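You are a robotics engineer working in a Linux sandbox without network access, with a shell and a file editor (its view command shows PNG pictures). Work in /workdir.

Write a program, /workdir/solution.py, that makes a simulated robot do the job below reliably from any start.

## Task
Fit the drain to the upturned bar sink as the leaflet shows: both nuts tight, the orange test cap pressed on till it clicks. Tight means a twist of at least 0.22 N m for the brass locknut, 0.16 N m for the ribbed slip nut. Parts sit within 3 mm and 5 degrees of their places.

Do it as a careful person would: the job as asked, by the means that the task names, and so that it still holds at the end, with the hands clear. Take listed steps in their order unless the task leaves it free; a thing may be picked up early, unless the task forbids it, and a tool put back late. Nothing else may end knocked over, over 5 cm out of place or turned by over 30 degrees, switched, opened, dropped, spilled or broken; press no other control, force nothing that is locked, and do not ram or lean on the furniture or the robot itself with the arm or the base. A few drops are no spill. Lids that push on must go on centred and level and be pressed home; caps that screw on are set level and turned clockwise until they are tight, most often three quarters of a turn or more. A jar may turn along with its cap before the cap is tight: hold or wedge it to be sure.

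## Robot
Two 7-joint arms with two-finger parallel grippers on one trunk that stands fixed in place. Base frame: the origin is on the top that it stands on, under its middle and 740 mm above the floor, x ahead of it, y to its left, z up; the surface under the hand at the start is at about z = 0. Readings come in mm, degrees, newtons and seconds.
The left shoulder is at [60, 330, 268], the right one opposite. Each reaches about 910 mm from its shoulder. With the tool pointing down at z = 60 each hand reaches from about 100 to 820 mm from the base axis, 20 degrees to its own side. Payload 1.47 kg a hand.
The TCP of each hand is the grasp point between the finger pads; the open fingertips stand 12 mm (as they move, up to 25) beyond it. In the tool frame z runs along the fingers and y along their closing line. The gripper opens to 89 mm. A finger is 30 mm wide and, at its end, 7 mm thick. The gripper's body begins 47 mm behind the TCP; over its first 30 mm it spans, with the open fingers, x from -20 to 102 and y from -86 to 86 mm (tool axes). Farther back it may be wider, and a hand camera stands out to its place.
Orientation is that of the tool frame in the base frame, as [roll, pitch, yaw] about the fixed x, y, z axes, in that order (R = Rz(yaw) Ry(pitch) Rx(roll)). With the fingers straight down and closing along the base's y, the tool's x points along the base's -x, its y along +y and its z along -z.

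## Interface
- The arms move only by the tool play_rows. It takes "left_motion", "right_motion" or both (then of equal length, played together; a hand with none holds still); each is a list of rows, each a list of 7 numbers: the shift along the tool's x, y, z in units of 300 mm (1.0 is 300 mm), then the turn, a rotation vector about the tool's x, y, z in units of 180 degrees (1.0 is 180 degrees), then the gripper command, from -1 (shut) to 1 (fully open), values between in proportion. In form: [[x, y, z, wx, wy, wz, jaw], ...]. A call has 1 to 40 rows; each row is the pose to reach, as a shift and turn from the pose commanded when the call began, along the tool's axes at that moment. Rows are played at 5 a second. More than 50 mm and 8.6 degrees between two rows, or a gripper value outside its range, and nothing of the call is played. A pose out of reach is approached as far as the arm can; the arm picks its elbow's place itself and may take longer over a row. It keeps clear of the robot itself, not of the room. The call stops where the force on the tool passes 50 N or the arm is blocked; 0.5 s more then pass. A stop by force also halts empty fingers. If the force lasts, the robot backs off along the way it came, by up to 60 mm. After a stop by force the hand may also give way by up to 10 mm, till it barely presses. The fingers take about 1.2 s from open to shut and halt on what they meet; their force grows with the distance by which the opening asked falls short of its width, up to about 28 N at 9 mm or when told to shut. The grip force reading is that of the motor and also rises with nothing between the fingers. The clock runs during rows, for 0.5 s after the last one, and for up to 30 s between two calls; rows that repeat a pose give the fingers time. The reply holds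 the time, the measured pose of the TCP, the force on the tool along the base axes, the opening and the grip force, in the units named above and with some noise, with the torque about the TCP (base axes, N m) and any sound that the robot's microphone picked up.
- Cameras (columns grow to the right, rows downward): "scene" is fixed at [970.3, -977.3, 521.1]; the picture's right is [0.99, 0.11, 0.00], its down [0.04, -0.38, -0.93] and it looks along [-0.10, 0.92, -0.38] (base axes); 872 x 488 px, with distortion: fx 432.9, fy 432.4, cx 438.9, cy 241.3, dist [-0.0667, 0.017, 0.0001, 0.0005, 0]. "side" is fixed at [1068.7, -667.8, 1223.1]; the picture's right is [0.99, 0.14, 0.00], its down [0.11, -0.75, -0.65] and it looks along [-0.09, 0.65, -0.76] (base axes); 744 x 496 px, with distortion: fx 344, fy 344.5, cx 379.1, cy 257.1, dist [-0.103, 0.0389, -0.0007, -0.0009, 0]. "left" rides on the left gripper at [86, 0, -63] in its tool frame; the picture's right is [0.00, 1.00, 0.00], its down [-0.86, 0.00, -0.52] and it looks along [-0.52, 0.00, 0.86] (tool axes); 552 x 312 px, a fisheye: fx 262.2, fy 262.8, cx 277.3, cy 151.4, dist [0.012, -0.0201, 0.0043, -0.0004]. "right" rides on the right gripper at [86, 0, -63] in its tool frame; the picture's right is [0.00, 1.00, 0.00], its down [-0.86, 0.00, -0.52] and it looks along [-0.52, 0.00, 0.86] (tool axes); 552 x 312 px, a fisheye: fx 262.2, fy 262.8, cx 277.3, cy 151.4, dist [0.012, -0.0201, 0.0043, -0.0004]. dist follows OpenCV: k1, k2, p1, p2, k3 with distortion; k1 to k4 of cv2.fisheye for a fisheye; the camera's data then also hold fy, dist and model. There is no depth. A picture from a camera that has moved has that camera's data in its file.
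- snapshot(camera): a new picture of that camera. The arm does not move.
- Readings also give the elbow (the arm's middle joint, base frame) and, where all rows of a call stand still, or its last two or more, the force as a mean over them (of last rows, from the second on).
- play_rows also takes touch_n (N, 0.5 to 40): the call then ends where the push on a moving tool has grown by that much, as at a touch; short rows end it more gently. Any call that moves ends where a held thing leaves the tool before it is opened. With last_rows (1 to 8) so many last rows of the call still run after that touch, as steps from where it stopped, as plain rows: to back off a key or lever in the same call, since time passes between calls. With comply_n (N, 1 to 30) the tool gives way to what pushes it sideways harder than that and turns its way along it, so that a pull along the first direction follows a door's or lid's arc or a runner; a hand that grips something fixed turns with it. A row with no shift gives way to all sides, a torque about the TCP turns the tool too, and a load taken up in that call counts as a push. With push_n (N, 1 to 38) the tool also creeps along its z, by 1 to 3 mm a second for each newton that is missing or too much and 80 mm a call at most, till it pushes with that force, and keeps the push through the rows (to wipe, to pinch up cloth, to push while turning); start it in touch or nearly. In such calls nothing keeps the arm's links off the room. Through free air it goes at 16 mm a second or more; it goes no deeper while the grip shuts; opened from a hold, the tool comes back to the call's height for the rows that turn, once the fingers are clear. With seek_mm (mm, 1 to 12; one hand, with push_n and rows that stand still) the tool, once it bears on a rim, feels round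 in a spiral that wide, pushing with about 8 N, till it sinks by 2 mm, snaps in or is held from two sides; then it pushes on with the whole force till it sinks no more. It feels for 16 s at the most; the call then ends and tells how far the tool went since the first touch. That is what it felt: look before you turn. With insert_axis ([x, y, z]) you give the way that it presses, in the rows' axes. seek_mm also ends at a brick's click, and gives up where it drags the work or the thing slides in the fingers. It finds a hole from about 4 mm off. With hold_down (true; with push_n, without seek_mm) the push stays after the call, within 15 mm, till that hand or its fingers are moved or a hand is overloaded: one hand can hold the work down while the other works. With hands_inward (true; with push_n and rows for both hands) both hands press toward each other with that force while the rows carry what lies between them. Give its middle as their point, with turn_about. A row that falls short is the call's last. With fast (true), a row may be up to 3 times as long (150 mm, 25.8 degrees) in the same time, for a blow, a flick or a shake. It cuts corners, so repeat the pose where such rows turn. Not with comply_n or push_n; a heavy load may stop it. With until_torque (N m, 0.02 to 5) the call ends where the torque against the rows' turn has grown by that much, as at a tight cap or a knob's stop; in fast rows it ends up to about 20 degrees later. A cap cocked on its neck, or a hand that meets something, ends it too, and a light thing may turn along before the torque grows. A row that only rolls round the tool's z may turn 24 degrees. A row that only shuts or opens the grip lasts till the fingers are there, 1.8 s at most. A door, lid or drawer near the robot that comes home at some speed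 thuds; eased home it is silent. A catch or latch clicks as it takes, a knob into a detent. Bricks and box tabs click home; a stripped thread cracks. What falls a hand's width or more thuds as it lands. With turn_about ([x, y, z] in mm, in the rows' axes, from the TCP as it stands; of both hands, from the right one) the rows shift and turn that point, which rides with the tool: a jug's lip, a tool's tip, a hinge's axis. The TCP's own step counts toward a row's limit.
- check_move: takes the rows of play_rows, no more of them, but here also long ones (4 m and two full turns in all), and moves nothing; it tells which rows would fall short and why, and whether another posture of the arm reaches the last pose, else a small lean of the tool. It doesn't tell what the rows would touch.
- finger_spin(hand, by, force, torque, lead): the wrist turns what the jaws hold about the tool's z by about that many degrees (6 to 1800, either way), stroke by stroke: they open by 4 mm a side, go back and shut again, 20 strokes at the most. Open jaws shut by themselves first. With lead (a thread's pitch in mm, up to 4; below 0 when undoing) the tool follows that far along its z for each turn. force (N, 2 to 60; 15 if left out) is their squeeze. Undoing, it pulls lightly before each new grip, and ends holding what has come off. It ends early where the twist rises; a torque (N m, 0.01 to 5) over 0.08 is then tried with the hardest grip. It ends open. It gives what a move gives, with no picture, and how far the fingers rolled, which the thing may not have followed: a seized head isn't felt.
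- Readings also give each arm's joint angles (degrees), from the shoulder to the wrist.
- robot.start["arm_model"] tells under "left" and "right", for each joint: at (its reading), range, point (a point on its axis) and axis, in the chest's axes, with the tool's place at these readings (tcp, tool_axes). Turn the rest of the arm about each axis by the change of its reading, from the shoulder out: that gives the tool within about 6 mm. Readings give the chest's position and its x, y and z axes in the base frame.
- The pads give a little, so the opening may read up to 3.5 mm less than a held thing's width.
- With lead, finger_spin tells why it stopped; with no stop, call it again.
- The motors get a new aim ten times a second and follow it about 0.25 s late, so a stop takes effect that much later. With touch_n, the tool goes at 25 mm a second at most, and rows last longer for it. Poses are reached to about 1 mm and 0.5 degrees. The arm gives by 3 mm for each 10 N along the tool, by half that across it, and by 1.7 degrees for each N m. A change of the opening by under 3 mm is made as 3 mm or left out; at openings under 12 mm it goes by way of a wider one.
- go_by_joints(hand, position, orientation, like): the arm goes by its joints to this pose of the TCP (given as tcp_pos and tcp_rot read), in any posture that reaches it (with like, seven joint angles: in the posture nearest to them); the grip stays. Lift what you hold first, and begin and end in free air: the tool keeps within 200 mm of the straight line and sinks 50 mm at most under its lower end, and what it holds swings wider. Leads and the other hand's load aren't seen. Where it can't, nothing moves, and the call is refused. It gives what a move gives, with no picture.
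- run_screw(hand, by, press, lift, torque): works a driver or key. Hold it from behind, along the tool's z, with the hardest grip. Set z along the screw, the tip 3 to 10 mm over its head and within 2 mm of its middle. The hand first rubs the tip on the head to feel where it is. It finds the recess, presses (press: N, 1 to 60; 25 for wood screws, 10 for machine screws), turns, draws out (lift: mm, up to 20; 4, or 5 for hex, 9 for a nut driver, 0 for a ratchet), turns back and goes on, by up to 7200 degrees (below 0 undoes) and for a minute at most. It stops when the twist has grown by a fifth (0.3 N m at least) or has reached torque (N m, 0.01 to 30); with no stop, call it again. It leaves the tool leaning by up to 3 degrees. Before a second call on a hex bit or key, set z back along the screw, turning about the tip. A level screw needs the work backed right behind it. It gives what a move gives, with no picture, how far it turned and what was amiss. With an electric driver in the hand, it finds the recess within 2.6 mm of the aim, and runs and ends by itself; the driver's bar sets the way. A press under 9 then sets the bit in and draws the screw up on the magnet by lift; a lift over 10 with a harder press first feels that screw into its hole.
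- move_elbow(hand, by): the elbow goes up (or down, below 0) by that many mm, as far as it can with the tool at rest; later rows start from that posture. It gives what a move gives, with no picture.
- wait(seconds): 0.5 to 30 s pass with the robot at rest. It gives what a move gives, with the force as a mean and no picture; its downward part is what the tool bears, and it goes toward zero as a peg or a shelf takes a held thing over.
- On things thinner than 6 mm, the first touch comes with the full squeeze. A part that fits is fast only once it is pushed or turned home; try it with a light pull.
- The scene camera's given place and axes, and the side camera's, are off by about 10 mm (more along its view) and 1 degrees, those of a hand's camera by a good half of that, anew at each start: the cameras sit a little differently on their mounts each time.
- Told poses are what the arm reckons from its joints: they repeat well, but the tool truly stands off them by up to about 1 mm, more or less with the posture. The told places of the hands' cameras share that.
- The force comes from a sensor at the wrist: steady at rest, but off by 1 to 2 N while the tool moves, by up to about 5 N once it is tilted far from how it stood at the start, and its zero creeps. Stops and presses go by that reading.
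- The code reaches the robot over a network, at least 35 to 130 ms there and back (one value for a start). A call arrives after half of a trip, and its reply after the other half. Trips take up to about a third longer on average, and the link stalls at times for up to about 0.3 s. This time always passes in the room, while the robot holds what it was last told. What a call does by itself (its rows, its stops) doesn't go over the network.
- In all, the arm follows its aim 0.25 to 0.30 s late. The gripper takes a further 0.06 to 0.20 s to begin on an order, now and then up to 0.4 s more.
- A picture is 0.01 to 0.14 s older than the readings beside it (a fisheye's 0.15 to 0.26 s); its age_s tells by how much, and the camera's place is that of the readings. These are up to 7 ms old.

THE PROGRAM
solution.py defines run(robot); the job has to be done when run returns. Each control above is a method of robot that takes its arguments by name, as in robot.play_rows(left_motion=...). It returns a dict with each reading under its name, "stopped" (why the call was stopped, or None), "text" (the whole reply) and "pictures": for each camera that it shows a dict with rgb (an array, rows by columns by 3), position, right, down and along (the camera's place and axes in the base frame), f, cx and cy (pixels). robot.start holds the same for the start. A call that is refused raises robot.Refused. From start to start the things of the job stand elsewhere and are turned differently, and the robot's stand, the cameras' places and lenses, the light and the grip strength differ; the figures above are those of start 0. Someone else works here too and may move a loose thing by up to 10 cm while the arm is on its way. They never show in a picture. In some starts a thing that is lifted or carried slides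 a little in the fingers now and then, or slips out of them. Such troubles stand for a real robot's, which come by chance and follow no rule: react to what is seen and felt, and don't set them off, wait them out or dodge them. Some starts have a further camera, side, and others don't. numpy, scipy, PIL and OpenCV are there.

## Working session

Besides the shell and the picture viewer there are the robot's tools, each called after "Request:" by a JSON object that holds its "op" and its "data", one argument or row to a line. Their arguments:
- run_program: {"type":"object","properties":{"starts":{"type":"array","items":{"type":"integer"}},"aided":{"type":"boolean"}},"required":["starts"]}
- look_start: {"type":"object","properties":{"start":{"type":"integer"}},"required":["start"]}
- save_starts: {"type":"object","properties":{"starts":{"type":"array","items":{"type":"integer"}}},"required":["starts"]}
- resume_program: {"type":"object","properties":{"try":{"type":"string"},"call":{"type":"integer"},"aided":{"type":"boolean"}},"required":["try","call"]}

Start 0 reads:
time: 0.0
left_tcp_pos: [263.0, 183.1, 308.1]
left_tcp_rot: [179.9, -0.2, -179.8]
left_ft_force: [-0.1, -0.1, 0.0]
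left_wrist_torque: [0.02, -0.02, 0.0]
left_width: 88.8
left_finger_force: 0.0
left_joint angles: [19.3, -46.8, 11.0, 140.9, 8.0, 85.6, -153.6]
left_elbow: [-112.1, 378.9, 506.1]
right_tcp_pos: [389.3, -42.5, 330.8]
right_tcp_rot: [-180.0, 0.0, 180.0]
right_ft_force: [0.0, -0.1, -0.1]
right_wrist_torque: [0.01, 0.0, 0.01]
right_width: 88.8
right_finger_force: 0.1
right_joint angles: [37.3, -8.2, 3.5, 108.9, 0.5, 79.2, -139.3]
right_elbow: [65.9, -321.1, 566.1]
chest position: [-0.0, -0.2, 267.9]
chest axes: [[1.0, -0.0002, 0.0], [0.0002, 1.0, 0.0], [0.0, 0.0, 1.0]]
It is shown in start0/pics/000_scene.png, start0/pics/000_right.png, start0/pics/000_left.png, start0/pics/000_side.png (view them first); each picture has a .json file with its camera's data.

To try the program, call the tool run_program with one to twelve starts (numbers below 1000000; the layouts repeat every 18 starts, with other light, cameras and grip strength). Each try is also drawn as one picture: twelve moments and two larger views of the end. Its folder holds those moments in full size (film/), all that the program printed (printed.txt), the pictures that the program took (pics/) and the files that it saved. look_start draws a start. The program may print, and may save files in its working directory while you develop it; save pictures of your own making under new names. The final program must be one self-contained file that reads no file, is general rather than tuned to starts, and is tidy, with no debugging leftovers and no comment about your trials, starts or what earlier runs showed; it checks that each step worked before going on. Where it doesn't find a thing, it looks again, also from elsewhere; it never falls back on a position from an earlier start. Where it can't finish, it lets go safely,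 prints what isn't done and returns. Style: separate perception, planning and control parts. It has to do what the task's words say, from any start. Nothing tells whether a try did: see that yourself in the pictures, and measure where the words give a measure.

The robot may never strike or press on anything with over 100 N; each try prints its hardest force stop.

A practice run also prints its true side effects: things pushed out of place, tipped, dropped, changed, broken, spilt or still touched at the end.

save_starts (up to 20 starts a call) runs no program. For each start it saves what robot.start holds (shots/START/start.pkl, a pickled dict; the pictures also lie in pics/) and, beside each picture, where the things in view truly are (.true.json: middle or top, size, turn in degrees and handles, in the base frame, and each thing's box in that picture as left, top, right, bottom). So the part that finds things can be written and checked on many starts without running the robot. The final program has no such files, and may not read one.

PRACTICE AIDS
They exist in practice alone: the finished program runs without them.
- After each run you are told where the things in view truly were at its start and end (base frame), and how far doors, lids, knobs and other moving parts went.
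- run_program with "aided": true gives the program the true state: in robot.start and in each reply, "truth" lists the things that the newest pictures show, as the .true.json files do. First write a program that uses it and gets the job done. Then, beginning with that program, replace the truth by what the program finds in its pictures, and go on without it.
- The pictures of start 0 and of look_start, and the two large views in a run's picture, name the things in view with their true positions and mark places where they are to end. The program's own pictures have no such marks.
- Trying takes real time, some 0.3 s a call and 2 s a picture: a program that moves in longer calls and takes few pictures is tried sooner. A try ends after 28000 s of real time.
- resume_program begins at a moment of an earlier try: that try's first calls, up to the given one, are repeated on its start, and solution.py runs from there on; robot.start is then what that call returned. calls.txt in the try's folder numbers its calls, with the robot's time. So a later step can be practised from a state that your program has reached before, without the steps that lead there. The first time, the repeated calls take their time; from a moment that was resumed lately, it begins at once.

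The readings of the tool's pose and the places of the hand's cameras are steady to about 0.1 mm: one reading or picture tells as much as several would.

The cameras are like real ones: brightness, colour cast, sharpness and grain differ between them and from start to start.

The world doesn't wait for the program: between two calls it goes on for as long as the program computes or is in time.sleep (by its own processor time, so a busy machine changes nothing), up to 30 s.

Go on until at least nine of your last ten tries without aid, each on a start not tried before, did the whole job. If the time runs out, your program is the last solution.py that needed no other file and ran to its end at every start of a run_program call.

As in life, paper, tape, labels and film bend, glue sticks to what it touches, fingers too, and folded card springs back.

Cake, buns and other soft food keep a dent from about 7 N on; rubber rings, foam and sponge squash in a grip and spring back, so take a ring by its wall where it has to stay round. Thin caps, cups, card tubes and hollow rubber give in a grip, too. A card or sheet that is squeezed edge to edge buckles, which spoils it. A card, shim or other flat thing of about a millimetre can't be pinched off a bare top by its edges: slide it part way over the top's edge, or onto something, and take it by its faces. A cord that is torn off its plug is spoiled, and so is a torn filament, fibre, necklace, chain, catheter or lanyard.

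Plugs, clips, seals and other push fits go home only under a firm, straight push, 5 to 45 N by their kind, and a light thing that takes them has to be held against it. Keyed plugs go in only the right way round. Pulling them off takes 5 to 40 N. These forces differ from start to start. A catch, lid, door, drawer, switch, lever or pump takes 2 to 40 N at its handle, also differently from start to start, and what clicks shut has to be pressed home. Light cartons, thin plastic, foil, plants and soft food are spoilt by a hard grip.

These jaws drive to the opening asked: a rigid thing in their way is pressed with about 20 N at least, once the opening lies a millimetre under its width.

```bash
cd /workdir; ls -laR . | head -50; cat start0/pics/*.json; nproc; free -g; python3 -c "import cv2, scipy, numpy; print(cv2.__version__, scipy.__version__, numpy.__version__)"
```

```text
.:
total 16
drwxr-xr-x  4 agent agent 4096 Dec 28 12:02 .
drwxr-xr-x 22 root  root  4096 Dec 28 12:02 ..
drwxr-xr-x  2 agent agent 4096 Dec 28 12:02 pics
drwxr-xr-x  3 agent agent 4096 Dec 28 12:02 start0

./pics:
total 8
drwxr-xr-x 2 agent agent 4096 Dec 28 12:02 .
drwxr-xr-x 4 agent agent 4096 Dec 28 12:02 ..

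./start0:
total 12
drwxr-xr-x 3 agent agent 4096 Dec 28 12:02 .
drwxr-xr-x 4 agent agent 4096 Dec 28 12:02 ..
drwxr-xr-x 2 agent agent 4096 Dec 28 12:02 pics

./start0/pics:
total 1656
drwxr-xr-x 2 agent agent   4096 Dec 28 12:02 .
drwxr-xr-x 3 agent agent   4096 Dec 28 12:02 ..
-rw-r--r-- 1 agent agent    266 Jan  1  1970 000_left.json
-rw-r--r-- 1 agent agent 240994 Jan  1  1970 000_left.png
-rw-r--r-- 1 agent agent    269 Jan  1  1970 000_right.json
-rw-r--r-- 1 agent agent 237444 Jan  1  1970 000_right.png
-rw-r--r-- 1 agent agent    271 Jan  1  1970 000_scene.json
-rw-r--r-- 1 agent agent 602503 Jan  1  1970 000_scene.png
-rw-r--r-- 1 agent agent    274 Jan  1  1970 000_side.json
-rw-r--r-- 1 agent agent 584224 Jan  1  1970 000_side.png
{"position": [177.1, 182.7, 372.0], "right": [-0.0034, 1.0, 0.0011], "down": [0.857, 0.0023, 0.5154], "along": [0.5154, 0.0027, -0.857], "f": 262.2, "cx": 277.3, "cy": 151.4, "fy": 262.8, "dist": [0.012, -0.0201, 0.0043, -0.0004], "model": "fisheye", "age_s": 0.188}{"position": [302.1, -42.7, 393.2], "right": [0.0007, 1.0, -0.0007], "down": [0.8553, -0.0002, 0.5182], "along": [0.5182, -0.001, -0.8553], "f": 262.2, "cx": 277.3, "cy": 151.4, "fy": 262.8, "dist": [0.012, -0.0201, 0.0043, -0.0004], "model": "fisheye", "age_s": 0.173}{"position": [970.3, -977.3, 521.1], "right": [0.9938, 0.1109, 0.0], "down": [0.042, -0.3765, -0.9254], "along": [-0.1027, 0.9197, -0.3789], "f": 432.9, "cx": 438.9, "cy": 241.3, "fy": 432.4, "dist": [-0.0667, 0.017, 0.0001, 0.0005, 0], "model": "radial", "age_s": 0.103}{"position": [1068.7, -667.8, 1223.1], "right": [0.99, 0.1411, 0.0], "down": [0.1067, -0.7487, -0.6542], "along": [-0.0923, 0.6477, -0.7563], "f": 344.0, "cx": 379.1, "cy": 257.1, "fy": 344.5, "dist": [-0.103, 0.0389, -0.0007, -0.0009, 0], "model":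 "radial", "age_s": 0.111}2
               total        used        free      shared  buff/cache   available
Mem:               3           0           3           0           0           3
Swap:              0           0           0
4.12.0 1.16.1 2.3.5
```

View /workdir/start0/pics/000_scene.png

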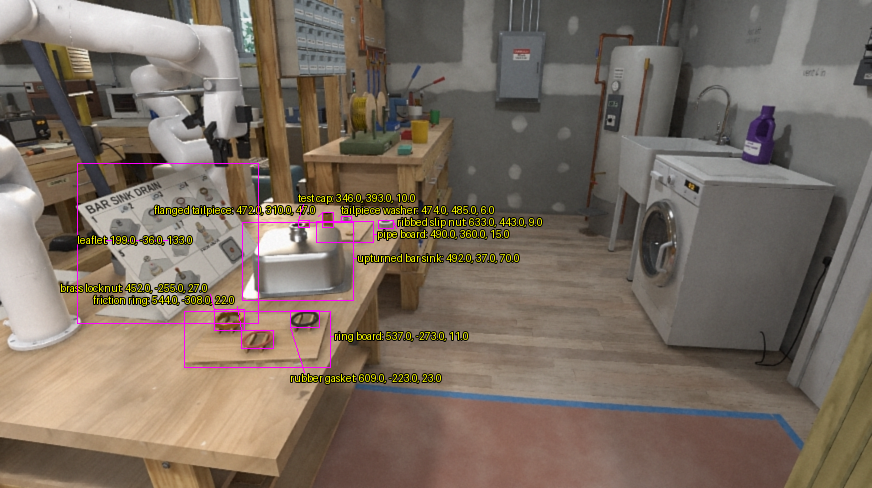

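View /workdir/start0/pics/000_right.png

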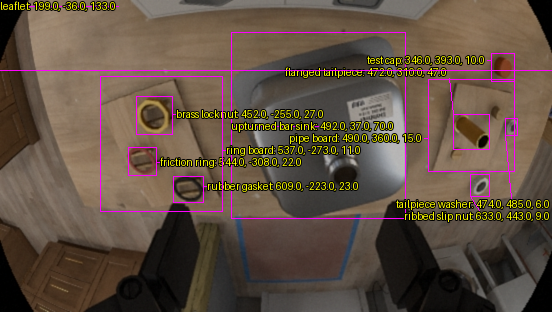

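View /workdir/start0/pics/000_left.png

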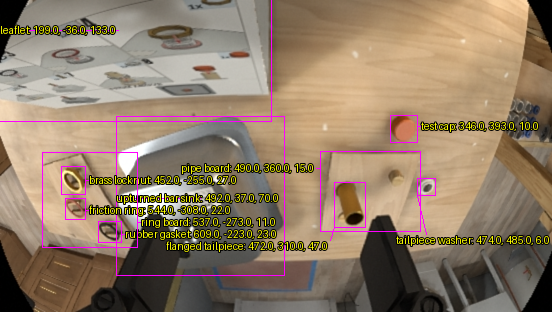

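View /workdir/start0/pics/000_side.png

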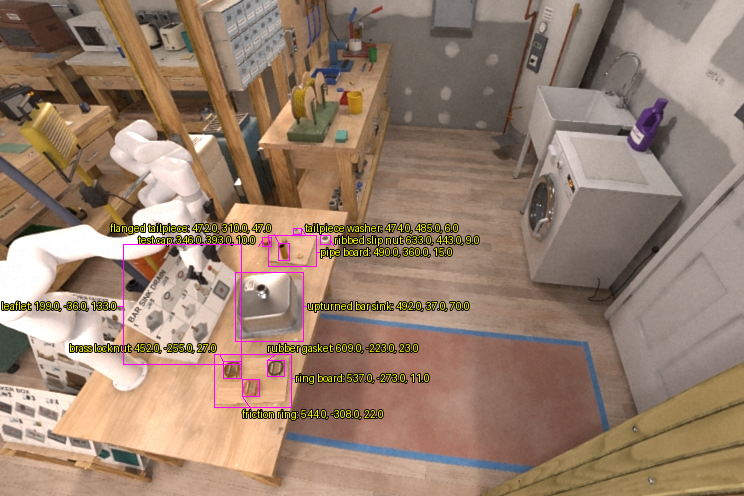

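Request:
{"op": "save_starts", "data": {
  "starts": [0,1,2,3,4,5,6,7,8,9,10,11,12,13,14,15,16,17]
}}

```text
shots/0: start.pkl, pics/000_scene.true.json, pics/000_right.true.json, pics/000_left.true.json, pics/000_side.true.json
shots/1: start.pkl, pics/000_scene.true.json, pics/000_right.true.json, pics/000_left.true.json, pics/000_side.true.json
shots/2: start.pkl, pics/000_scene.true.json, pics/000_right.true.json, pics/000_left.true.json, pics/000_side.true.json
shots/3: start.pkl, pics/000_scene.true.json, pics/000_right.true.json, pics/000_left.true.json, pics/000_side.true.json
shots/4: start.pkl, pics/000_scene.true.json, pics/000_right.true.json, pics/000_left.true.json, pics/000_side.true.json
shots/5: start.pkl, pics/000_scene.true.json, pics/000_right.true.json, pics/000_left.true.json, pics/000_side.true.json
shots/6: start.pkl, pics/000_scene.true.json, pics/000_right.true.json, pics/000_left.true.json, pics/000_side.true.json
shots/7: start.pkl, pics/000_scene.true.json, pics/000_right.true.json, pics/000_left.true.json, pics/000_side.true.json
shots/8: start.pkl, pics/000_scene.true.json, pics/000_right.true.json, pics/000_left.true.json, pics/000_side.true.json
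shots/9: start.pkl, pics/000_scene.true.json, pics/000_right.true.json, pics/000_left.true.json, pics/000_side.true.json
shots/10: start.pkl, pics/000_scene.true.json, pics/000_right.true.json, pics/000_left.true.json, pics/000_side.true.json
shots/11: start.pkl, pics/000_scene.true.json, pics/000_right.true.json, pics/000_left.true.json, pics/000_side.true.json
shots/12: start.pkl, pics/000_scene.true.json, pics/000_right.true.json, pics/000_left.true.json, pics/000_side.true.json
shots/13: start.pkl, pics/000_scene.true.json, pics/000_right.true.json, pics/000_left.true.json, pics/000_side.true.json
shots/14: start.pkl, pics/000_scene.true.json, pics/000_right.true.json, pics/000_left.true.json, pics/000_side.true.json
shots/15: start.pkl, pics/000_scene.true.json, pics/000_right.true.json, pics/000_left.true.json, pics/000_side.true.json
shots/16: start.pkl, pics/000_scene.true.json, pics/000_right.true.json, pics/000_left.true.json, pics/000_side.true.json
shots/17: start.pkl, pics/000_scene.true.json, pics/000_right.true.json, pics/000_left.true.json, pics/000_side.true.json
```

```bash
cd /workdir; ls shots/0 shots/0/pics; cat shots/0/pics/000_scene.true.json; echo; python3 -c "
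import pickle
d=pickle.load(open('shots/0/start.pkl','rb'))
for k,v in d.items():
    if k=='pictures':
        for c,p in v.items(): print(c,{a:(b.shape if hasattr(b,'shape') and b.ndim>1 else b) for a,b in p.items()})
    else: print(k, v)
"
```

```text
shots/0:
pics
start.pkl

shots/0/pics:
000_left.json
000_left.png
000_left.true.json
000_right.json
000_right.png
000_right.true.json
000_scene.json
000_scene.png
000_scene.true.json
000_side.json
000_side.png
000_side.true.json
{"time_s": 0.0, "things": [{"name": "upturned bar sink", "centre": [492.0, 37.0, 70.0], "size": [270.0, 270.0, 140.0], "yaw": -74.0, "tilt": 0, "foot_top_z": [0.0, 140.0], "box": [242, 222, 353, 300]}, {"name": "rubber gasket", "centre": [609.0, -223.0, 23.0], "size": [60.0, 60.0, 4.0], "yaw": 101.0, "tilt": 0, "foot_top_z": [21.0, 25.0], "box": [290, 310, 319, 327]}, {"name": "friction ring", "centre": [544.0, -308.0, 22.0], "size": [60.0, 60.0, 2.0], "yaw": 101.0, "tilt": 0, "foot_top_z": [21.0, 23.0], "box": [241, 330, 273, 348]}, {"name": "tailpiece washer", "centre": [474.0, 485.0, 6.0], "size": [38.0, 38.0, 12.0], "yaw": 35.0, "tilt": 0, "foot_top_z": [0.0, 13.0], "box": [341, 216, 351, 221]}, {"name": "flanged tailpiece", "centre": [472.0, 310.0, 47.0], "size": [38.0, 38.0, 75.0], "yaw": 163.0, "tilt": 0, "foot_top_z": [9.0, 84.0], "box": [322, 212, 333, 227]}, {"name": "brass locknut", "centre": [452.0, -255.0, 27.0], "size": [62.0, 62.0, 11.0], "yaw": 101.0, "tilt": 0, "foot_top_z": [21.0, 32.0], "box": [214, 309, 244, 330]}, {"name": "ribbed slip nut", "centre": [633.0, 443.0, 9.0], "size": [51.0, 51.0, 17.0], "yaw": -54.0, "tilt": 0, "foot_top_z": [0.0, 17.0], "box": [378, 220, 393, 228]}, {"name": "test cap", "centre": [346.0, 393.0, 10.0], "size": [40.0, 40.0, 20.0], "yaw": -162.0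, "tilt": 0, "foot_top_z": [0.0, 20.0], "box": [298, 220, 309, 227]}, {"name": "leaflet", "centre": [199.0, -36.0, 133.0], "size": [420.0, 193.0, 265.0], "yaw": 90.0, "tilt": 0, "foot_top_z": [0.0, 265.0], "box": [77, 163, 258, 323]}, {"name": "pipe board", "centre": [490.0, 360.0, 15.0], "size": [170.0, 190.0, 29.0], "yaw": 90.0, "tilt": 0, "foot_top_z": [0.0, 29.0], "box": [316, 221, 373, 242]}, {"name": "ring board", "centre": [537.0, -273.0, 11.0], "size": [170.0, 250.0, 21.0], "yaw": 101.0, "tilt": 0, "foot_top_z": [0.0, 21.0], "box": [184, 311, 330, 367]}]}
stopped None
text time: 0.0
left_tcp_pos: [263.0, 183.1, 308.1]
left_tcp_rot: [179.9, -0.2, -179.8]
left_ft_force: [-0.1, -0.1, 0.0]
left_wrist_torque: [0.02, -0.02, 0.0]
left_width: 88.8
left_finger_force: 0.0
left_joint angles: [19.3, -46.8, 11.0, 140.9, 8.0, 85.6, -153.6]
left_elbow: [-112.1, 378.9, 506.1]
right_tcp_pos: [389.3, -42.5, 330.8]
right_tcp_rot: [-180.0, 0.0, 180.0]
right_ft_force: [0.0, -0.1, -0.1]
right_wrist_torque: [0.01, 0.0, 0.01]
right_width: 88.8
right_finger_force: 0.1
right_joint angles: [37.3, -8.2, 3.5, 108.9, 0.5, 79.2, -139.3]
right_elbow: [65.9, -321.1, 566.1]
chest position: [-0.0, -0.2, 267.9]
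chest axes: [[1.0, -0.0002, 0.0], [0.0002, 1.0, 0.0], [0.0, 0.0, 1.0]]
time 0.0
left_tcp_pos [263.0, 183.1, 308.1]
left_tcp_rot [179.9, -0.2, -179.8]
left_ft_force [-0.1, -0.1, 0.0]
left_wrist_torque [0.02, -0.02, 0.0]
left_width 88.8
left_finger_force 0.0
left_joint angles [19.3, -46.8, 11.0, 140.9, 8.0, 85.6, -153.6]
left_elbow [-112.1, 378.9, 506.1]
right_tcp_pos [389.3, -42.5, 330.8]
right_tcp_rot [-180.0, 0.0, 180.0]
right_ft_force [0.0, -0.1, -0.1]
right_wrist_torque [0.01, 0.0, 0.01]
right_width 88.8
right_finger_force 0.1
right_joint angles [37.3, -8.2, 3.5, 108.9, 0.5, 79.2, -139.3]
right_elbow [65.9, -321.1, 566.1]
chest position [-0.0, -0.2, 267.9]
chest axes [[1.0, -0.0002, 0.0], [0.0002, 1.0, 0.0], [0.0, 0.0, 1.0]]
scene {'position': array([ 970.3, -977.3,  521.1]), 'right': array([0.9938, 0.1109, 0.    ]), 'down': array([ 0.042 , -0.3765, -0.9254]), 'along': array([-0.1027,  0.9197, -0.3789]), 'f': 432.9, 'cx': 438.9, 'cy': 241.3, 'fy': 432.4, 'dist': array([-0.0667,  0.017 ,  0.0001,  0.0005,  0.    ]), 'model': 'radial', 'age_s': 0.103, 'rgb': (488, 872, 3)}
right {'position': array([302.1, -42.7, 393.2]), 'right': array([ 7.e-04,  1.e+00, -7.e-04]), 'down': array([ 8.553e-01, -2.000e-04,  5.182e-01]), 'along': array([ 0.5182, -0.001 , -0.8553]), 'f': 262.2, 'cx': 277.3, 'cy': 151.4, 'fy': 262.8, 'dist': array([ 0.012 , -0.0201,  0.0043, -0.0004]), 'model': 'fisheye', 'age_s': 0.173, 'rgb': (312, 552, 3)}
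left {'position': array([177.1, 182.7, 372. ]), 'right': array([-0.0034,  1.    ,  0.0011]), 'down': array([0.857 , 0.0023, 0.5154]), 'along': array([ 0.5154,  0.0027, -0.857 ]), 'f': 262.2, 'cx': 277.3, 'cy': 151.4, 'fy': 262.8, 'dist': array([ 0.012 , -0.0201,  0.0043, -0.0004]), 'model': 'fisheye', 'age_s': 0.188, 'rgb': (312, 552, 3)}
side {'position': array([1068.7, -667.8, 1223.1]), 'right': array([0.99  , 0.1411, 0.    ]), 'down': array([ 0.1067, -0.7487, -0.6542]), 'along': array([-0.0923,  0.6477, -0.7563]), 'f': 344.0, 'cx': 379.1, 'cy': 257.1, 'fy': 344.5, 'dist': array([-0.103 ,  0.0389, -0.0007, -0.0009,  0.    ]), 'model': 'radial', 'age_s': 0.111, 'rgb': (496, 744, 3)}
arm_model {'left': {'at': [19.26, -46.81, 11.0, 140.93, 8.01, 85.59, -153.64], 'range': [[-175.0, 175.0], [-116.0, 118.0], [-175.0, 175.0], [-3.0, 181.0], [-175.0, 175.0], [-95.0, 178.0], [-175.0, 175.0]], 'point': [[60.0, 330.0, 0.0], [60.0, 330.0, 0.0], [-141.7, 400.5, 200.6], [-111.7, 379.4, 238.1], [195.4, 216.3, 287.1], [195.4, 216.3, 287.1], [263.3, 182.9, 189.9]], 'axis': [[0.0, 0.0, -1.0], [0.3299, 0.944, 0.0], [0.6883, -0.2405, -0.6844], [0.4471, 0.8836, 0.1392], [-0.8944, 0.44, 0.0802], [0.4414, 0.8973, 0.0002], [0.0029, -0.0017, 1.0]], 'slides': [False, False, False, False, False, False, False], 'tcp': [262.9, 183.1, 40.1], 'tool_axes': [[-1.0, -0.003, 0.0029], [-0.003, 1.0, 0.0017], [-0.0029, 0.0017, -1.0]]}, 'right': {'at': [37.29, -8.2, 3.52, 108.95, 0.53, 79.24, -139.29], 'range': [[-175.0, 175.0], [-116.0, 118.0], [-175.0, 175.0], [-3.0, 181.0], [-175.0, 175.0], [-95.0, 178.0], [-175.0, 175.0]], 'point': [[60.0, -330.0, 0.0], [60.0, -330.0, 0.0], [26.8, -355.3, 290.0], [66.1, -321.3, 297.5], [331.7, -92.0, 309.7], [331.7, -92.0, 309.7], [389.4, -42.5, 212.7]], 'axis': [[0.0,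 0.0, 1.0], [-0.6059, 0.7955, 0.0], [-0.1135, -0.0864, 0.9898], [-0.6531, 0.7572, -0.0088], [0.745, 0.6404, -0.1868], [-0.6518, 0.7584, 0.0003], [-0.0002, 0.0002, -1.0]], 'slides': [False, False, False, False, False, False, False], 'tcp': [389.3, -42.4, 62.9], 'tool_axes': [[-1.0, 0.0005, 0.0002], [0.0005, 1.0, 0.0002], [-0.0002, 0.0002, -1.0]]}}
```

```bash
cd /workdir; python3 -c "
import pickle,json,glob
for s in range(18):
    d=pickle.load(open(f'shots/{s}/start.pkl','rb'))
    print('== start',s, d['left_tcp_pos'],d['left_tcp_rot'],d['right_tcp_pos'],d['right_tcp_rot'],d['chest position'],list(d['pictures']), d['pictures']['scene']['position'], d['pictures']['left']['f'])
    T={}
    for f in glob.glob(f'shots/{s}/pics/*.true.json'):
        for t in json.load(open(f))['things']: T[t['name']]=t
    for n in sorted(T): t=T[n]; print('   ',n.ljust(20),t['centre'],t['size'],t['yaw'],t['tilt'],t['foot_top_z'])
"
```

```text
== start 0 [263.0, 183.1, 308.1] [179.9, -0.2, -179.8] [389.3, -42.5, 330.8] [-180.0, 0.0, 180.0] [-0.0, -0.2, 267.9] ['scene', 'right', 'left', 'side'] [ 970.3 -977.3  521.1] 262.2
    brass locknut        [452.0, -255.0, 27.0] [62.0, 62.0, 11.0] 101.0 0 [21.0, 32.0]
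    flanged tailpiece    [472.0, 310.0, 47.0] [38.0, 38.0, 75.0] 163.0 0 [9.0, 84.0]
    friction ring        [544.0, -308.0, 22.0] [60.0, 60.0, 2.0] 101.0 0 [21.0, 23.0]
    leaflet              [199.0, -36.0, 133.0] [420.0, 193.0, 265.0] 90.0 0 [0.0, 265.0]
    pipe board           [490.0, 360.0, 15.0] [170.0, 190.0, 29.0] 90.0 0 [0.0, 29.0]
    ribbed slip nut      [633.0, 443.0, 9.0] [51.0, 51.0, 17.0] -54.0 0 [0.0, 17.0]
    ring board           [537.0, -273.0, 11.0] [170.0, 250.0, 21.0] 101.0 0 [0.0, 21.0]
    rubber gasket        [609.0, -223.0, 23.0] [60.0, 60.0, 4.0] 101.0 0 [21.0, 25.0]
    tailpiece washer     [474.0, 485.0, 6.0] [38.0, 38.0, 12.0] 35.0 0 [0.0, 13.0]
    test cap             [346.0, 393.0, 10.0] [40.0, 40.0, 20.0] -162.0 0 [0.0, 20.0]
    upturned bar sink    [492.0, 37.0, 70.0] [270.0, 270.0, 140.0] -74.0 0 [0.0, 140.0]
== start 1 [262.4, 184.1, 337.0] [-179.9, -0.1, -180.0] [318.4, -35.8, 377.1] [-180.0, 0.0, -180.0] [-0.2, 0.1, 268.0] ['scene', 'right', 'left', 'side'] [ 921.7 -882.1  797.4] 262.2
    brass locknut        [423.0, -271.0, 27.0] [62.0, 62.0, 11.0] 88.0 0 [21.0, 32.0]
    flanged tailpiece    [318.0, 363.0, 17.0] [38.0, 38.0, 75.0] 88.0 92 [-11.0, 45.0]
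    friction ring        [500.0, -344.0, 22.0] [60.0, 60.0, 2.0] 88.0 0 [21.0, 23.0]
    leaflet              [190.0, 51.0, 133.0] [420.0, 193.0, 265.0] 88.0 0 [0.0, 265.0]
    pipe board           [467.0, 308.0, 15.0] [170.0, 190.0, 29.0] 96.0 0 [0.0, 29.0]
    ribbed slip nut      [610.0, 446.0, 9.0] [51.0, 51.0, 17.0] 179.0 0 [0.0, 17.0]
    rubber gasket        [583.0, -278.0, 23.0] [60.0, 60.0, 4.0] 88.0 0 [21.0, 25.0]
    tailpiece washer     [584.0, 227.0, 8.0] [38.0, 38.0, 12.0] -32.0 8 [-1.0, 17.0]
    test cap             [543.0, 315.0, 19.0] [40.0, 40.0, 20.0] 102.0 0 [9.0, 29.0]
    upturned bar sink    [479.0, 4.0, 70.0] [270.0, 270.0, 140.0] -168.0 0 [0.0, 140.0]
== start 2 [301.0, 250.5, 405.3] [180.0, 0.0, 180.0] [462.5, 27.9, 305.9] [-180.0, 0.0, -180.0] [0.1, -0.0, 268.1] ['scene', 'right', 'left', 'side'] [1384.2 -977.8  505.4] 262.2
    brass locknut        [445.0, -190.0, 27.0] [62.0, 62.0, 11.0] 96.0 0 [21.0, 32.0]
    flanged tailpiece    [350.0, 439.0, 38.0] [38.0, 38.0, 75.0] -62.0 0 [0.0, 75.0]
    friction ring        [532.0, -251.0, 22.0] [60.0, 60.0, 2.0] 96.0 0 [21.0, 23.0]
    leaflet              [197.0, 28.0, 133.0] [420.0, 193.0, 265.0] 90.0 0 [0.0, 265.0]
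    ribbed slip nut      [554.0, 548.0, 9.0] [51.0, 51.0, 17.0] 114.0 0 [0.0, 17.0]
    ring board           [528.0, -216.0, 11.0] [170.0, 250.0, 21.0] 96.0 0 [0.0, 21.0]
    rubber gasket        [604.0, -173.0, 23.0] [60.0, 60.0, 4.0] 96.0 0 [21.0, 25.0]
    tailpiece washer     [373.0, 339.0, 6.0] [38.0, 38.0, 12.0] 138.0 0 [0.0, 13.0]
    test cap             [634.0, 412.0, 10.0] [40.0, 40.0, 20.0] 178.0 0 [0.0, 20.0]
    upturned bar sink    [493.0, 123.0, 70.0] [270.0, 270.0, 140.0] -21.0 0 [0.0, 140.0]
== start 3 [315.5, 232.3, 350.8] [-180.0, 0.0, -180.0] [375.6, -110.6, 374.6] [-180.0, 0.0, 180.0] [0.1, -0.1, 268.0] ['scene', 'right', 'left', 'side'] [1322.7 -960.2  798.9] 262.2
    brass locknut        [390.0, -292.0, 27.0] [62.0, 62.0, 11.0] 107.0 0 [21.0, 32.0]
    flanged tailpiece    [510.0, 258.0, 17.0] [38.0, 38.0, 75.0] 162.0 92 [-7.0, 42.0]
    friction ring        [488.0, -335.0, 22.0] [60.0, 60.0, 2.0] 107.0 0 [21.0, 23.0]
    leaflet              [179.0, -22.0, 133.0] [420.0, 193.0, 265.0] 95.0 0 [0.0, 265.0]
    pipe board           [517.0, 399.0, 15.0] [170.0, 190.0, 29.0] 80.0 0 [0.0, 29.0]
    ribbed slip nut      [367.0, 418.0, 9.0] [51.0, 51.0, 17.0] -86.0 0 [0.0, 17.0]
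    ring board           [477.0, -302.0, 11.0] [170.0, 250.0, 21.0] 107.0 0 [0.0, 21.0]
    rubber gasket        [543.0, -245.0, 23.0] [60.0, 60.0, 4.0] 107.0 0 [21.0, 25.0]
    tailpiece washer     [400.0, 307.0, 6.0] [38.0, 38.0, 12.0] -47.0 0 [0.0, 13.0]
    test cap             [618.0, 353.0, 16.0] [40.0, 40.0, 20.0] 163.0 18 [-1.0, 32.0]
    upturned bar sink    [497.0, 12.0, 70.0] [270.0, 270.0, 140.0] 99.0 0 [0.0, 140.0]
== start 4 [335.9, 201.4, 403.8] [-180.0, 0.0, -180.0] [433.8, -330.1, 356.8] [-180.0, 0.0, -180.0] [0.0, 0.2, 268.1] ['scene', 'right', 'left', 'side'] [-224.6 -205.7  547.2] 262.2
    brass locknut        [168.0, -115.0, 27.0] [62.0, 62.0, 11.0] 45.0 0 [21.0, 32.0]
    flanged tailpiece    [476.0, 290.0, 17.0] [38.0, 38.0, 75.0] -126.0 92 [-11.0, 45.0]
    friction ring        [174.0, -221.0, 22.0] [60.0, 60.0, 2.0] 45.0 0 [21.0, 23.0]
    leaflet              [281.0, 324.0, 133.0] [420.0, 193.0, 265.0] 46.0 0 [0.0, 265.0]
    ribbed slip nut      [718.0, 267.0, 15.0] [51.0, 51.0, 17.0] -118.0 15 [-2.0, 31.0]
    ring board           [199.0, -196.0, 11.0] [170.0, 250.0, 21.0] 45.0 0 [0.0, 21.0]
    rubber gasket        [280.0, -229.0, 23.0] [60.0, 60.0, 4.0] 45.0 0 [21.0, 25.0]
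    tailpiece washer     [680.0, 70.0, 6.0] [38.0, 38.0, 12.0] -172.0 0 [0.0, 13.0]
    test cap             [588.0, 177.0, 19.0] [40.0, 40.0, 20.0] 101.0 0 [9.0, 29.0]
    upturned bar sink    [420.0, 36.0, 70.0] [270.0, 270.0, 140.0] 51.0 0 [0.0, 140.0]
== start 5 [295.6, 292.2, 216.0] [179.8, 8.0, -5.3] [384.8, -72.1, 299.3] [-180.0, 0.0, -180.0] [0.0, 0.0, 268.0] ['scene', 'right', 'left', 'side'] [1235.9 -842.2  999. ] 262.2
    brass locknut        [401.0, -237.0, 27.0] [62.0, 62.0, 11.0] 82.0 0 [21.0, 32.0]
    flanged tailpiece    [549.0, 218.0, 17.0] [38.0, 38.0, 75.0] -5.0 92 [-7.0, 42.0]
    friction ring        [471.0, -317.0, 22.0] [60.0, 60.0, 2.0] 82.0 0 [21.0, 23.0]
    leaflet              [192.0, 26.0, 133.0] [420.0, 193.0, 265.0] 89.0 0 [0.0, 265.0]
    pipe board           [490.0, 360.0, 15.0] [170.0, 190.0, 29.0] 90.0 0 [0.0, 29.0]
    ribbed slip nut      [635.0, 463.0, 9.0] [51.0, 51.0, 17.0] 164.0 0 [0.0, 17.0]
    ring board           [475.0, -282.0, 11.0] [170.0, 250.0, 21.0] 82.0 0 [0.0, 21.0]
    rubber gasket        [559.0, -258.0, 23.0] [60.0, 60.0, 4.0] 82.0 0 [21.0, 25.0]
    tailpiece washer     [386.0, 319.0, 11.0] [38.0, 38.0, 12.0] 130.0 28 [-7.0, 29.0]
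    test cap             [467.0, 263.0, 16.0] [40.0, 40.0, 20.0] -70.0 18 [-2.0, 33.0]
    upturned bar sink    [512.0, 29.0, 70.0] [270.0, 270.0, 140.0] 161.0 0 [0.0, 140.0]
== start 6 [258.0, 189.7, 310.8] [180.0, 0.0, 179.9] [461.6, -24.9, 301.1] [180.0, 0.0, 180.0] [-0.0, 0.0, 267.9] ['scene', 'right', 'left', 'side'] [1205.3 -888.6  851.1] 262.2
    brass locknut        [431.0, -227.0, 27.0] [62.0, 62.0, 11.0] 98.0 0 [21.0, 32.0]
    flanged tailpiece    [557.0, 467.0, 38.0] [38.0, 38.0, 75.0] 13.0 0 [0.0, 75.0]
    friction ring        [519.0, -286.0, 22.0] [60.0, 60.0, 2.0] 98.0 0 [21.0, 23.0]
    leaflet              [187.0, -16.0, 133.0] [420.0, 193.0, 265.0] 91.0 0 [0.0, 265.0]
    pipe board           [490.0, 360.0, 15.0] [170.0, 190.0, 29.0] 90.0 0 [0.0, 29.0]
    ribbed slip nut      [350.0, 413.0, 9.0] [51.0, 51.0, 17.0] 178.0 0 [0.0, 17.0]
    ring board           [515.0, -251.0, 11.0] [170.0, 250.0, 21.0] 98.0 0 [0.0, 21.0]
    rubber gasket        [589.0, -205.0, 23.0] [60.0, 60.0, 4.0] 98.0 0 [21.0, 25.0]
    tailpiece washer     [503.0, 228.0, 6.0] [38.0, 38.0, 12.0] 54.0 0 [0.0, 13.0]
    test cap             [528.0, 395.0, 19.0] [40.0, 40.0, 20.0] 75.0 0 [9.0, 29.0]
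    upturned bar sink    [479.0, 42.0, 70.0] [270.0, 270.0, 140.0] 86.0 0 [0.0, 140.0]
== start 7 [240.2, 561.6, 317.6] [180.0, -0.1, -180.0] [386.7, -64.8, 307.3] [-180.0, 0.1, 180.0] [0.0, -0.0, 268.1] ['scene', 'right', 'left', 'side'] [ 1097.3 -1679.3   972.1] 262.2
    brass locknut        [412.0, -267.0, 27.0] [62.0, 62.0, 11.0] 101.0 0 [21.0, 32.0]
    flanged tailpiece    [426.0, 484.0, 17.0] [38.0, 38.0, 75.0] 168.0 92 [-7.0, 42.0]
    friction ring        [504.0, -320.0, 22.0] [60.0, 60.0, 2.0] 101.0 0 [21.0, 23.0]
    leaflet              [212.0, -58.0, 133.0] [420.0, 193.0, 265.0] 84.0 0 [0.0, 265.0]
    pipe board           [490.0, 360.0, 15.0] [170.0, 190.0, 29.0] 90.0 0 [0.0, 29.0]
    ribbed slip nut      [606.0, 267.0, 13.0] [51.0, 51.0, 17.0] 97.0 11 [-2.0, 28.0]
    ring board           [497.0, -285.0, 11.0] [170.0, 250.0, 21.0] 101.0 0 [0.0, 21.0]
    rubber gasket        [569.0, -235.0, 23.0] [60.0, 60.0, 4.0] 101.0 0 [21.0, 25.0]
    tailpiece washer     [349.0, 229.0, 6.0] [38.0, 38.0, 12.0] 169.0 0 [0.0, 13.0]
    test cap             [632.0, 356.0, 10.0] [40.0, 40.0, 20.0] 92.0 0 [0.0, 20.0]
    upturned bar sink    [516.0, 9.0, 70.0] [270.0, 270.0, 140.0] 91.0 0 [0.0, 140.0]
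== start 8 [303.8, 247.3, 405.5] [180.0, 0.0, -180.0] [391.2, -27.1, 403.7] [180.0, 0.2, 180.0] [-0.0, -0.1, 268.0] ['scene', 'right', 'left', 'side'] [1405.4 -947.4  689.1] 262.2
    brass locknut        [410.0, -165.0, 27.0] [62.0, 62.0, 11.0] 87.0 0 [21.0, 32.0]
    flanged tailpiece    [350.0, 403.0, 17.0] [38.0, 38.0, 75.0] 85.0 92 [-7.0, 42.0]
    friction ring        [486.0, -240.0, 22.0] [60.0, 60.0, 2.0] 87.0 0 [21.0, 23.0]
    leaflet              [215.0, -10.0, 133.0] [420.0, 193.0, 265.0] 90.0 0 [0.0, 265.0]
    ribbed slip nut      [349.0, 297.0, 9.0] [51.0, 51.0, 17.0] -27.0 0 [0.0, 17.0]
    ring board           [488.0, -205.0, 11.0] [170.0, 250.0, 21.0] 87.0 0 [0.0, 21.0]
    rubber gasket        [569.0, -175.0, 23.0] [60.0, 60.0, 4.0] 87.0 0 [21.0, 25.0]
    tailpiece washer     [496.0, 395.0, 15.0] [38.0, 38.0, 12.0] -85.0 0 [9.0, 22.0]
    test cap             [632.0, 344.0, 10.0] [40.0, 40.0, 20.0] -113.0 0 [0.0, 20.0]
    upturned bar sink    [498.0, 78.0, 70.0] [270.0, 270.0, 140.0] -107.0 0 [0.0, 140.0]
== start 9 [316.0, 231.7, 396.0] [180.0, 0.1, 180.0] [383.9, -76.3, 310.2] [-180.0, 0.0, -180.0] [0.0, 0.1, 268.0] ['scene', 'right', 'left', 'side'] [ 1304.2 -1254.3  1009.3] 262.2
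    brass locknut        [427.0, -295.0, 27.0] [62.0, 62.0, 11.0] 108.0 0 [21.0, 32.0]
    flanged tailpiece    [393.0, 527.0, 17.0] [38.0, 38.0, 75.0] 24.0 92 [-11.0, 45.0]
    friction ring        [525.0, -336.0, 22.0] [60.0, 60.0, 2.0] 108.0 0 [21.0, 23.0]
    leaflet              [197.0, -42.0, 133.0] [420.0, 193.0, 265.0] 87.0 0 [0.0, 265.0]
    ribbed slip nut      [529.0, 482.0, 18.0] [51.0, 51.0, 17.0] -94.0 0 [9.0, 26.0]
    ring board           [514.0, -303.0, 11.0] [170.0, 250.0, 21.0] 108.0 0 [0.0, 21.0]
    rubber gasket        [579.0, -245.0, 23.0] [60.0, 60.0, 4.0] 108.0 0 [21.0, 25.0]
    tailpiece washer     [624.0, 468.0, 6.0] [38.0, 38.0, 12.0] -16.0 0 [0.0, 13.0]
    test cap             [494.0, 262.0, 10.0] [40.0, 40.0, 20.0] -30.0 0 [0.0, 20.0]
    upturned bar sink    [497.0, 30.0, 70.0] [270.0, 270.0, 140.0] 165.0 0 [0.0, 140.0]
== start 10 [273.6, 166.7, 382.2] [-180.0, 0.0, 179.9] [372.6, -119.3, 340.6] [-180.0, 0.0, 180.0] [-0.1, -0.0, 268.0] ['scene', 'right', 'left', 'side'] [ 1047.1 -1225.3  1013.6] 262.2
    brass locknut        [434.0, -269.0, 27.0] [62.0, 62.0, 11.0] 103.0 0 [21.0, 32.0]
    flanged tailpiece    [419.0, 507.0, 18.0] [38.0, 38.0, 75.0] 3.0 92 [-9.0, 44.0]
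    friction ring        [528.0, -319.0, 22.0] [60.0, 60.0, 2.0] 103.0 0 [21.0, 23.0]
    leaflet              [170.0, -30.0, 133.0] [420.0, 193.0, 265.0] 87.0 0 [0.0, 265.0]
    ribbed slip nut      [623.0, 234.0, 9.0] [51.0, 51.0, 17.0] 1.0 0 [0.0, 17.0]
    ring board           [520.0, -285.0, 11.0] [170.0, 250.0, 21.0] 103.0 0 [0.0, 21.0]
    rubber gasket        [590.0, -233.0, 23.0] [60.0, 60.0, 4.0] 103.0 0 [21.0, 25.0]
    tailpiece washer     [376.0, 274.0, 6.0] [38.0, 38.0, 12.0] 117.0 0 [0.0, 13.0]
    test cap             [554.0, 492.0, 10.0] [40.0, 40.0, 20.0] -22.0 0 [0.0, 20.0]
    upturned bar sink    [476.0, 30.0, 70.0] [270.0, 270.0, 140.0] 104.0 0 [0.0, 140.0]
== start 11 [308.0, 241.8, 371.1] [180.0, 0.0, 180.0] [377.8, -103.3, 301.3] [-180.0, 0.0, -180.0] [-0.1, 0.0, 268.0] ['scene', 'right', 'left', 'side'] [1048.7 -951.2  688.1] 262.2
    brass locknut        [469.0, -255.0, 27.0] [62.0, 62.0, 11.0] 90.0 0 [21.0, 32.0]
    flanged tailpiece    [440.0, 341.0, 47.0] [38.0, 38.0, 75.0] 84.0 0 [9.0, 84.0]
    friction ring        [550.0, -325.0, 22.0] [60.0, 60.0, 2.0] 90.0 0 [21.0, 23.0]
    leaflet              [193.0, -4.0, 133.0] [420.0, 193.0, 265.0] 85.0 0 [0.0, 265.0]
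    pipe board           [486.0, 320.0, 15.0] [170.0, 190.0, 29.0] 68.0 0 [0.0, 29.0]
    ribbed slip nut      [533.0, 378.0, 18.0] [51.0, 51.0, 17.0] -106.0 0 [9.0, 26.0]
    ring board           [549.0, -290.0, 11.0] [170.0, 250.0, 21.0] 90.0 0 [0.0, 21.0]
    rubber gasket        [629.0, -254.0, 23.0] [60.0, 60.0, 4.0] 90.0 0 [21.0, 25.0]
    tailpiece washer     [543.0, 307.0, 15.0] [38.0, 38.0, 12.0] 160.0 0 [9.0, 22.0]
    test cap             [364.0, 303.0, 16.0] [40.0, 40.0, 20.0] 105.0 18 [-3.0, 34.0]
    upturned bar sink    [491.0, 17.0, 70.0] [270.0, 270.0, 140.0] 74.0 0 [0.0, 140.0]
== start 12 [312.3, 236.1, 386.3] [179.9, -0.1, 179.9] [389.1, -42.1, 308.5] [180.0, 0.0, -180.0] [0.1, -0.0, 267.9] ['scene', 'right', 'left', 'side'] [1355.3 -962.   532. ] 262.2
    brass locknut        [463.0, -166.0, 27.0] [62.0, 62.0, 11.0] 87.0 0 [21.0, 32.0]
    flanged tailpiece    [627.0, 347.0, 38.0] [38.0, 38.0, 75.0] -101.0 0 [0.0, 75.0]
    friction ring        [539.0, -240.0, 22.0] [60.0, 60.0, 2.0] 87.0 0 [21.0, 23.0]
    leaflet              [182.0, 42.0, 133.0] [420.0, 193.0, 265.0] 91.0 0 [0.0, 265.0]
    ribbed slip nut      [481.0, 550.0, 14.0] [51.0, 51.0, 17.0] -145.0 14 [-2.0, 30.0]
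    ring board           [541.0, -205.0, 11.0] [170.0, 250.0, 21.0] 87.0 0 [0.0, 21.0]
    rubber gasket        [623.0, -174.0, 23.0] [60.0, 60.0, 4.0] 87.0 0 [21.0, 25.0]
    tailpiece washer     [402.0, 423.0, 15.0] [38.0, 38.0, 12.0] -179.0 0 [9.0, 22.0]
    test cap             [406.0, 276.0, 10.0] [40.0, 40.0, 20.0] -4.0 0 [0.0, 20.0]
    upturned bar sink    [514.0, 72.0, 70.0] [270.0, 270.0, 140.0] 99.0 0 [0.0, 140.0]
== start 13 [309.8, 239.5, 405.2] [-180.0, -0.1, -180.0] [383.1, -80.7, 361.2] [179.9, 0.0, 180.0] [-0.2, 0.1, 267.9] ['scene', 'right', 'left', 'side'] [1177.8 -884.   826.7] 262.2
    brass locknut        [462.0, -230.0, 27.0] [62.0, 62.0, 11.0] 77.0 0 [21.0, 32.0]
    flanged tailpiece    [370.0, 237.0, 38.0] [38.0, 38.0, 75.0] -126.0 0 [0.0, 75.0]
    friction ring        [525.0, -316.0, 22.0] [60.0, 60.0, 2.0] 77.0 0 [21.0, 23.0]
    leaflet              [194.0, 67.0, 133.0] [420.0, 193.0, 265.0] 88.0 0 [0.0, 265.0]
    ribbed slip nut      [388.0, 424.0, 9.0] [51.0, 51.0, 17.0] -25.0 0 [0.0, 17.0]
    ring board           [532.0, -282.0, 11.0] [170.0, 250.0, 21.0] 77.0 0 [0.0, 21.0]
    rubber gasket        [618.0, -266.0, 23.0] [60.0, 60.0, 4.0] 77.0 0 [21.0, 25.0]
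    tailpiece washer     [621.0, 299.0, 17.0] [38.0, 38.0, 12.0] 88.0 6 [8.0, 25.0]
    test cap             [634.0, 405.0, 19.0] [40.0, 40.0, 20.0] -55.0 0 [9.0, 29.0]
    upturned bar sink    [498.0, 9.0, 70.0] [270.0, 270.0, 140.0] 12.0 0 [0.0, 140.0]
== start 14 [257.4, 190.7, 326.1] [-180.0, 0.0, 180.0] [383.0, -81.6, 317.1] [-180.0, 0.0, -179.9] [0.1, 0.2, 268.1] ['scene', 'right', 'left', 'side'] [ 1091.7 -1297.7   657.3] 262.2
    brass locknut        [444.0, -213.0, 27.0] [62.0, 62.0, 11.0] 86.0 0 [21.0, 32.0]
    flanged tailpiece    [439.0, 374.0, 47.0] [38.0, 38.0, 75.0] 6.0 0 [9.0, 84.0]
    friction ring        [519.0, -289.0, 22.0] [60.0, 60.0, 2.0] 86.0 0 [21.0, 23.0]
    leaflet              [175.0, 33.0, 133.0] [420.0, 193.0, 265.0] 87.0 0 [0.0, 265.0]
    pipe board           [488.0, 403.0, 15.0] [170.0, 190.0, 29.0] 89.0 0 [0.0, 29.0]
    ribbed slip nut      [631.0, 447.0, 9.0] [51.0, 51.0, 17.0] -114.0 0 [0.0, 17.0]
    ring board           [521.0, -254.0, 11.0] [170.0, 250.0, 21.0] 86.0 0 [0.0, 21.0]
    rubber gasket        [604.0, -225.0, 23.0] [60.0, 60.0, 4.0] 86.0 0 [21.0, 25.0]
    tailpiece washer     [349.0, 469.0, 6.0] [38.0, 38.0, 12.0] -74.0 0 [0.0, 13.0]
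    test cap             [484.0, 522.0, 10.0] [40.0, 40.0, 20.0] -1.0 0 [0.0, 20.0]
    upturned bar sink    [481.0, 107.0, 70.0] [270.0, 270.0, 140.0] 160.0 0 [0.0, 140.0]
== start 15 [256.3, 192.9, 356.3] [-180.0, 0.1, 180.0] [504.1, -90.0, 305.1] [179.9, 0.0, -180.0] [0.0, -0.1, 268.1] ['scene', 'right', 'left', 'side'] [1199.4 -940.5  783.1] 262.2
    brass locknut        [441.0, -247.0, 27.0] [62.0, 62.0, 11.0] 95.0 0 [21.0, 32.0]
    flanged tailpiece    [627.0, 492.0, 38.0] [38.0, 38.0, 75.0] 129.0 0 [0.0, 75.0]
    friction ring        [527.0, -310.0, 22.0] [60.0, 60.0, 2.0] 95.0 0 [21.0, 23.0]
    leaflet              [181.0, -12.0, 133.0] [420.0, 193.0, 265.0] 96.0 0 [0.0, 265.0]
    pipe board           [462.0, 332.0, 15.0] [170.0, 190.0, 29.0] 93.0 0 [0.0, 29.0]
    ribbed slip nut      [492.0, 491.0, 9.0] [51.0, 51.0, 17.0] -45.0 0 [0.0, 17.0]
    ring board           [524.0, -275.0, 11.0] [170.0, 250.0, 21.0] 95.0 0 [0.0, 21.0]
    rubber gasket        [600.0, -233.0, 23.0] [60.0, 60.0, 4.0] 95.0 0 [21.0, 25.0]
    tailpiece washer     [626.0, 371.0, 6.0] [38.0, 38.0, 12.0] -102.0 0 [0.0, 13.0]
    test cap             [370.0, 394.0, 19.0] [40.0, 40.0, 20.0] -139.0 0 [9.0, 29.0]
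    upturned bar sink    [472.0, 13.0, 70.0] [270.0, 270.0, 140.0] -79.0 0 [0.0, 140.0]
== start 16 [306.6, 243.7, 306.7] [180.0, 0.0, -180.0] [317.9, -42.0, 391.8] [-180.0, 0.0, 179.9] [-0.0, 0.0, 268.1] ['scene', 'right', 'left', 'side'] [1103.1 -906.9  706.4] 262.2
    brass locknut        [456.0, -188.0, 27.0] [62.0, 62.0, 11.0] 91.0 0 [21.0, 32.0]
    flanged tailpiece    [531.0, 281.0, 38.0] [38.0, 38.0, 75.0] -12.0 0 [0.0, 75.0]
    friction ring        [537.0, -256.0, 22.0] [60.0, 60.0, 2.0] 91.0 0 [21.0, 23.0]
    leaflet              [200.0, -9.0, 133.0] [420.0, 193.0, 265.0] 96.0 0 [0.0, 265.0]
    pipe board           [490.0, 410.0, 15.0] [170.0, 190.0, 29.0] 90.0 0 [0.0, 29.0]
    ribbed slip nut      [629.0, 502.0, 9.0] [51.0, 51.0, 17.0] 59.0 0 [0.0, 17.0]
    rubber gasket        [615.0, -184.0, 23.0] [60.0, 60.0, 4.0] 91.0 0 [21.0, 25.0]
    tailpiece washer     [523.0, 548.0, 6.0] [38.0, 38.0, 12.0] -24.0 0 [0.0, 13.0]
    test cap             [368.0, 297.0, 10.0] [40.0, 40.0, 20.0] 109.0 0 [0.0, 20.0]
    upturned bar sink    [490.0, 89.0, 70.0] [270.0, 270.0, 140.0] 9.0 0 [0.0, 140.0]
== start 17 [347.3, 180.3, 351.8] [-179.9, 0.0, 180.0] [549.7, -330.0, 356.8] [-179.9, 0.1, 180.0] [0.1, -0.1, 268.0] ['scene', 'right', 'left', 'side'] [-197.3 -109.3  564.9] 262.2
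    brass locknut        [248.0, -111.0, 27.0] [62.0, 62.0, 11.0] 31.0 0 [21.0, 32.0]
    flanged tailpiece    [702.0, 100.0, 38.0] [38.0, 38.0, 75.0] 13.0 0 [0.0, 75.0]
    friction ring        [230.0, -216.0, 22.0] [60.0, 60.0, 2.0] 31.0 0 [21.0, 23.0]
    leaflet              [277.0, 303.0, 133.0] [420.0, 193.0, 265.0] 49.0 0 [0.0, 265.0]
    ribbed slip nut      [588.0, 155.0, 9.0] [51.0, 51.0, 17.0] 46.0 0 [0.0, 17.0]
    rubber gasket        [331.0, -248.0, 23.0] [60.0, 60.0, 4.0] 31.0 0 [21.0, 25.0]
    tailpiece washer     [674.0, 416.0, 11.0] [38.0, 38.0, 12.0] -107.0 27 [-6.0, 29.0]
    test cap             [714.0, 367.0, 19.0] [40.0, 40.0, 20.0] -145.0 0 [9.0, 29.0]
    upturned bar sink    [438.0, 35.0, 70.0] [270.0, 270.0, 140.0] 48.0 0 [0.0, 140.0]
```

```bash
cd /workdir; python3 -c "
import cv2,numpy as np
for k in range(2):
    ims=[]
    for s in range(9*k,9*k+9):
        im=cv2.imread(f'shots/{s}/pics/000_scene.png'); im=cv2.resize(im,(654,366),interpolation=cv2.INTER_AREA); cv2.putText(im,str(s),(5,25),0,1,(0,255,255),2); ims.append(im)
    cv2.imwrite(f'pics/scenes{k}.png',np.vstack([np.hstack(ims[i*3:i*3+3]) for i in range(3)]))
"
```

```text
(no output)
```

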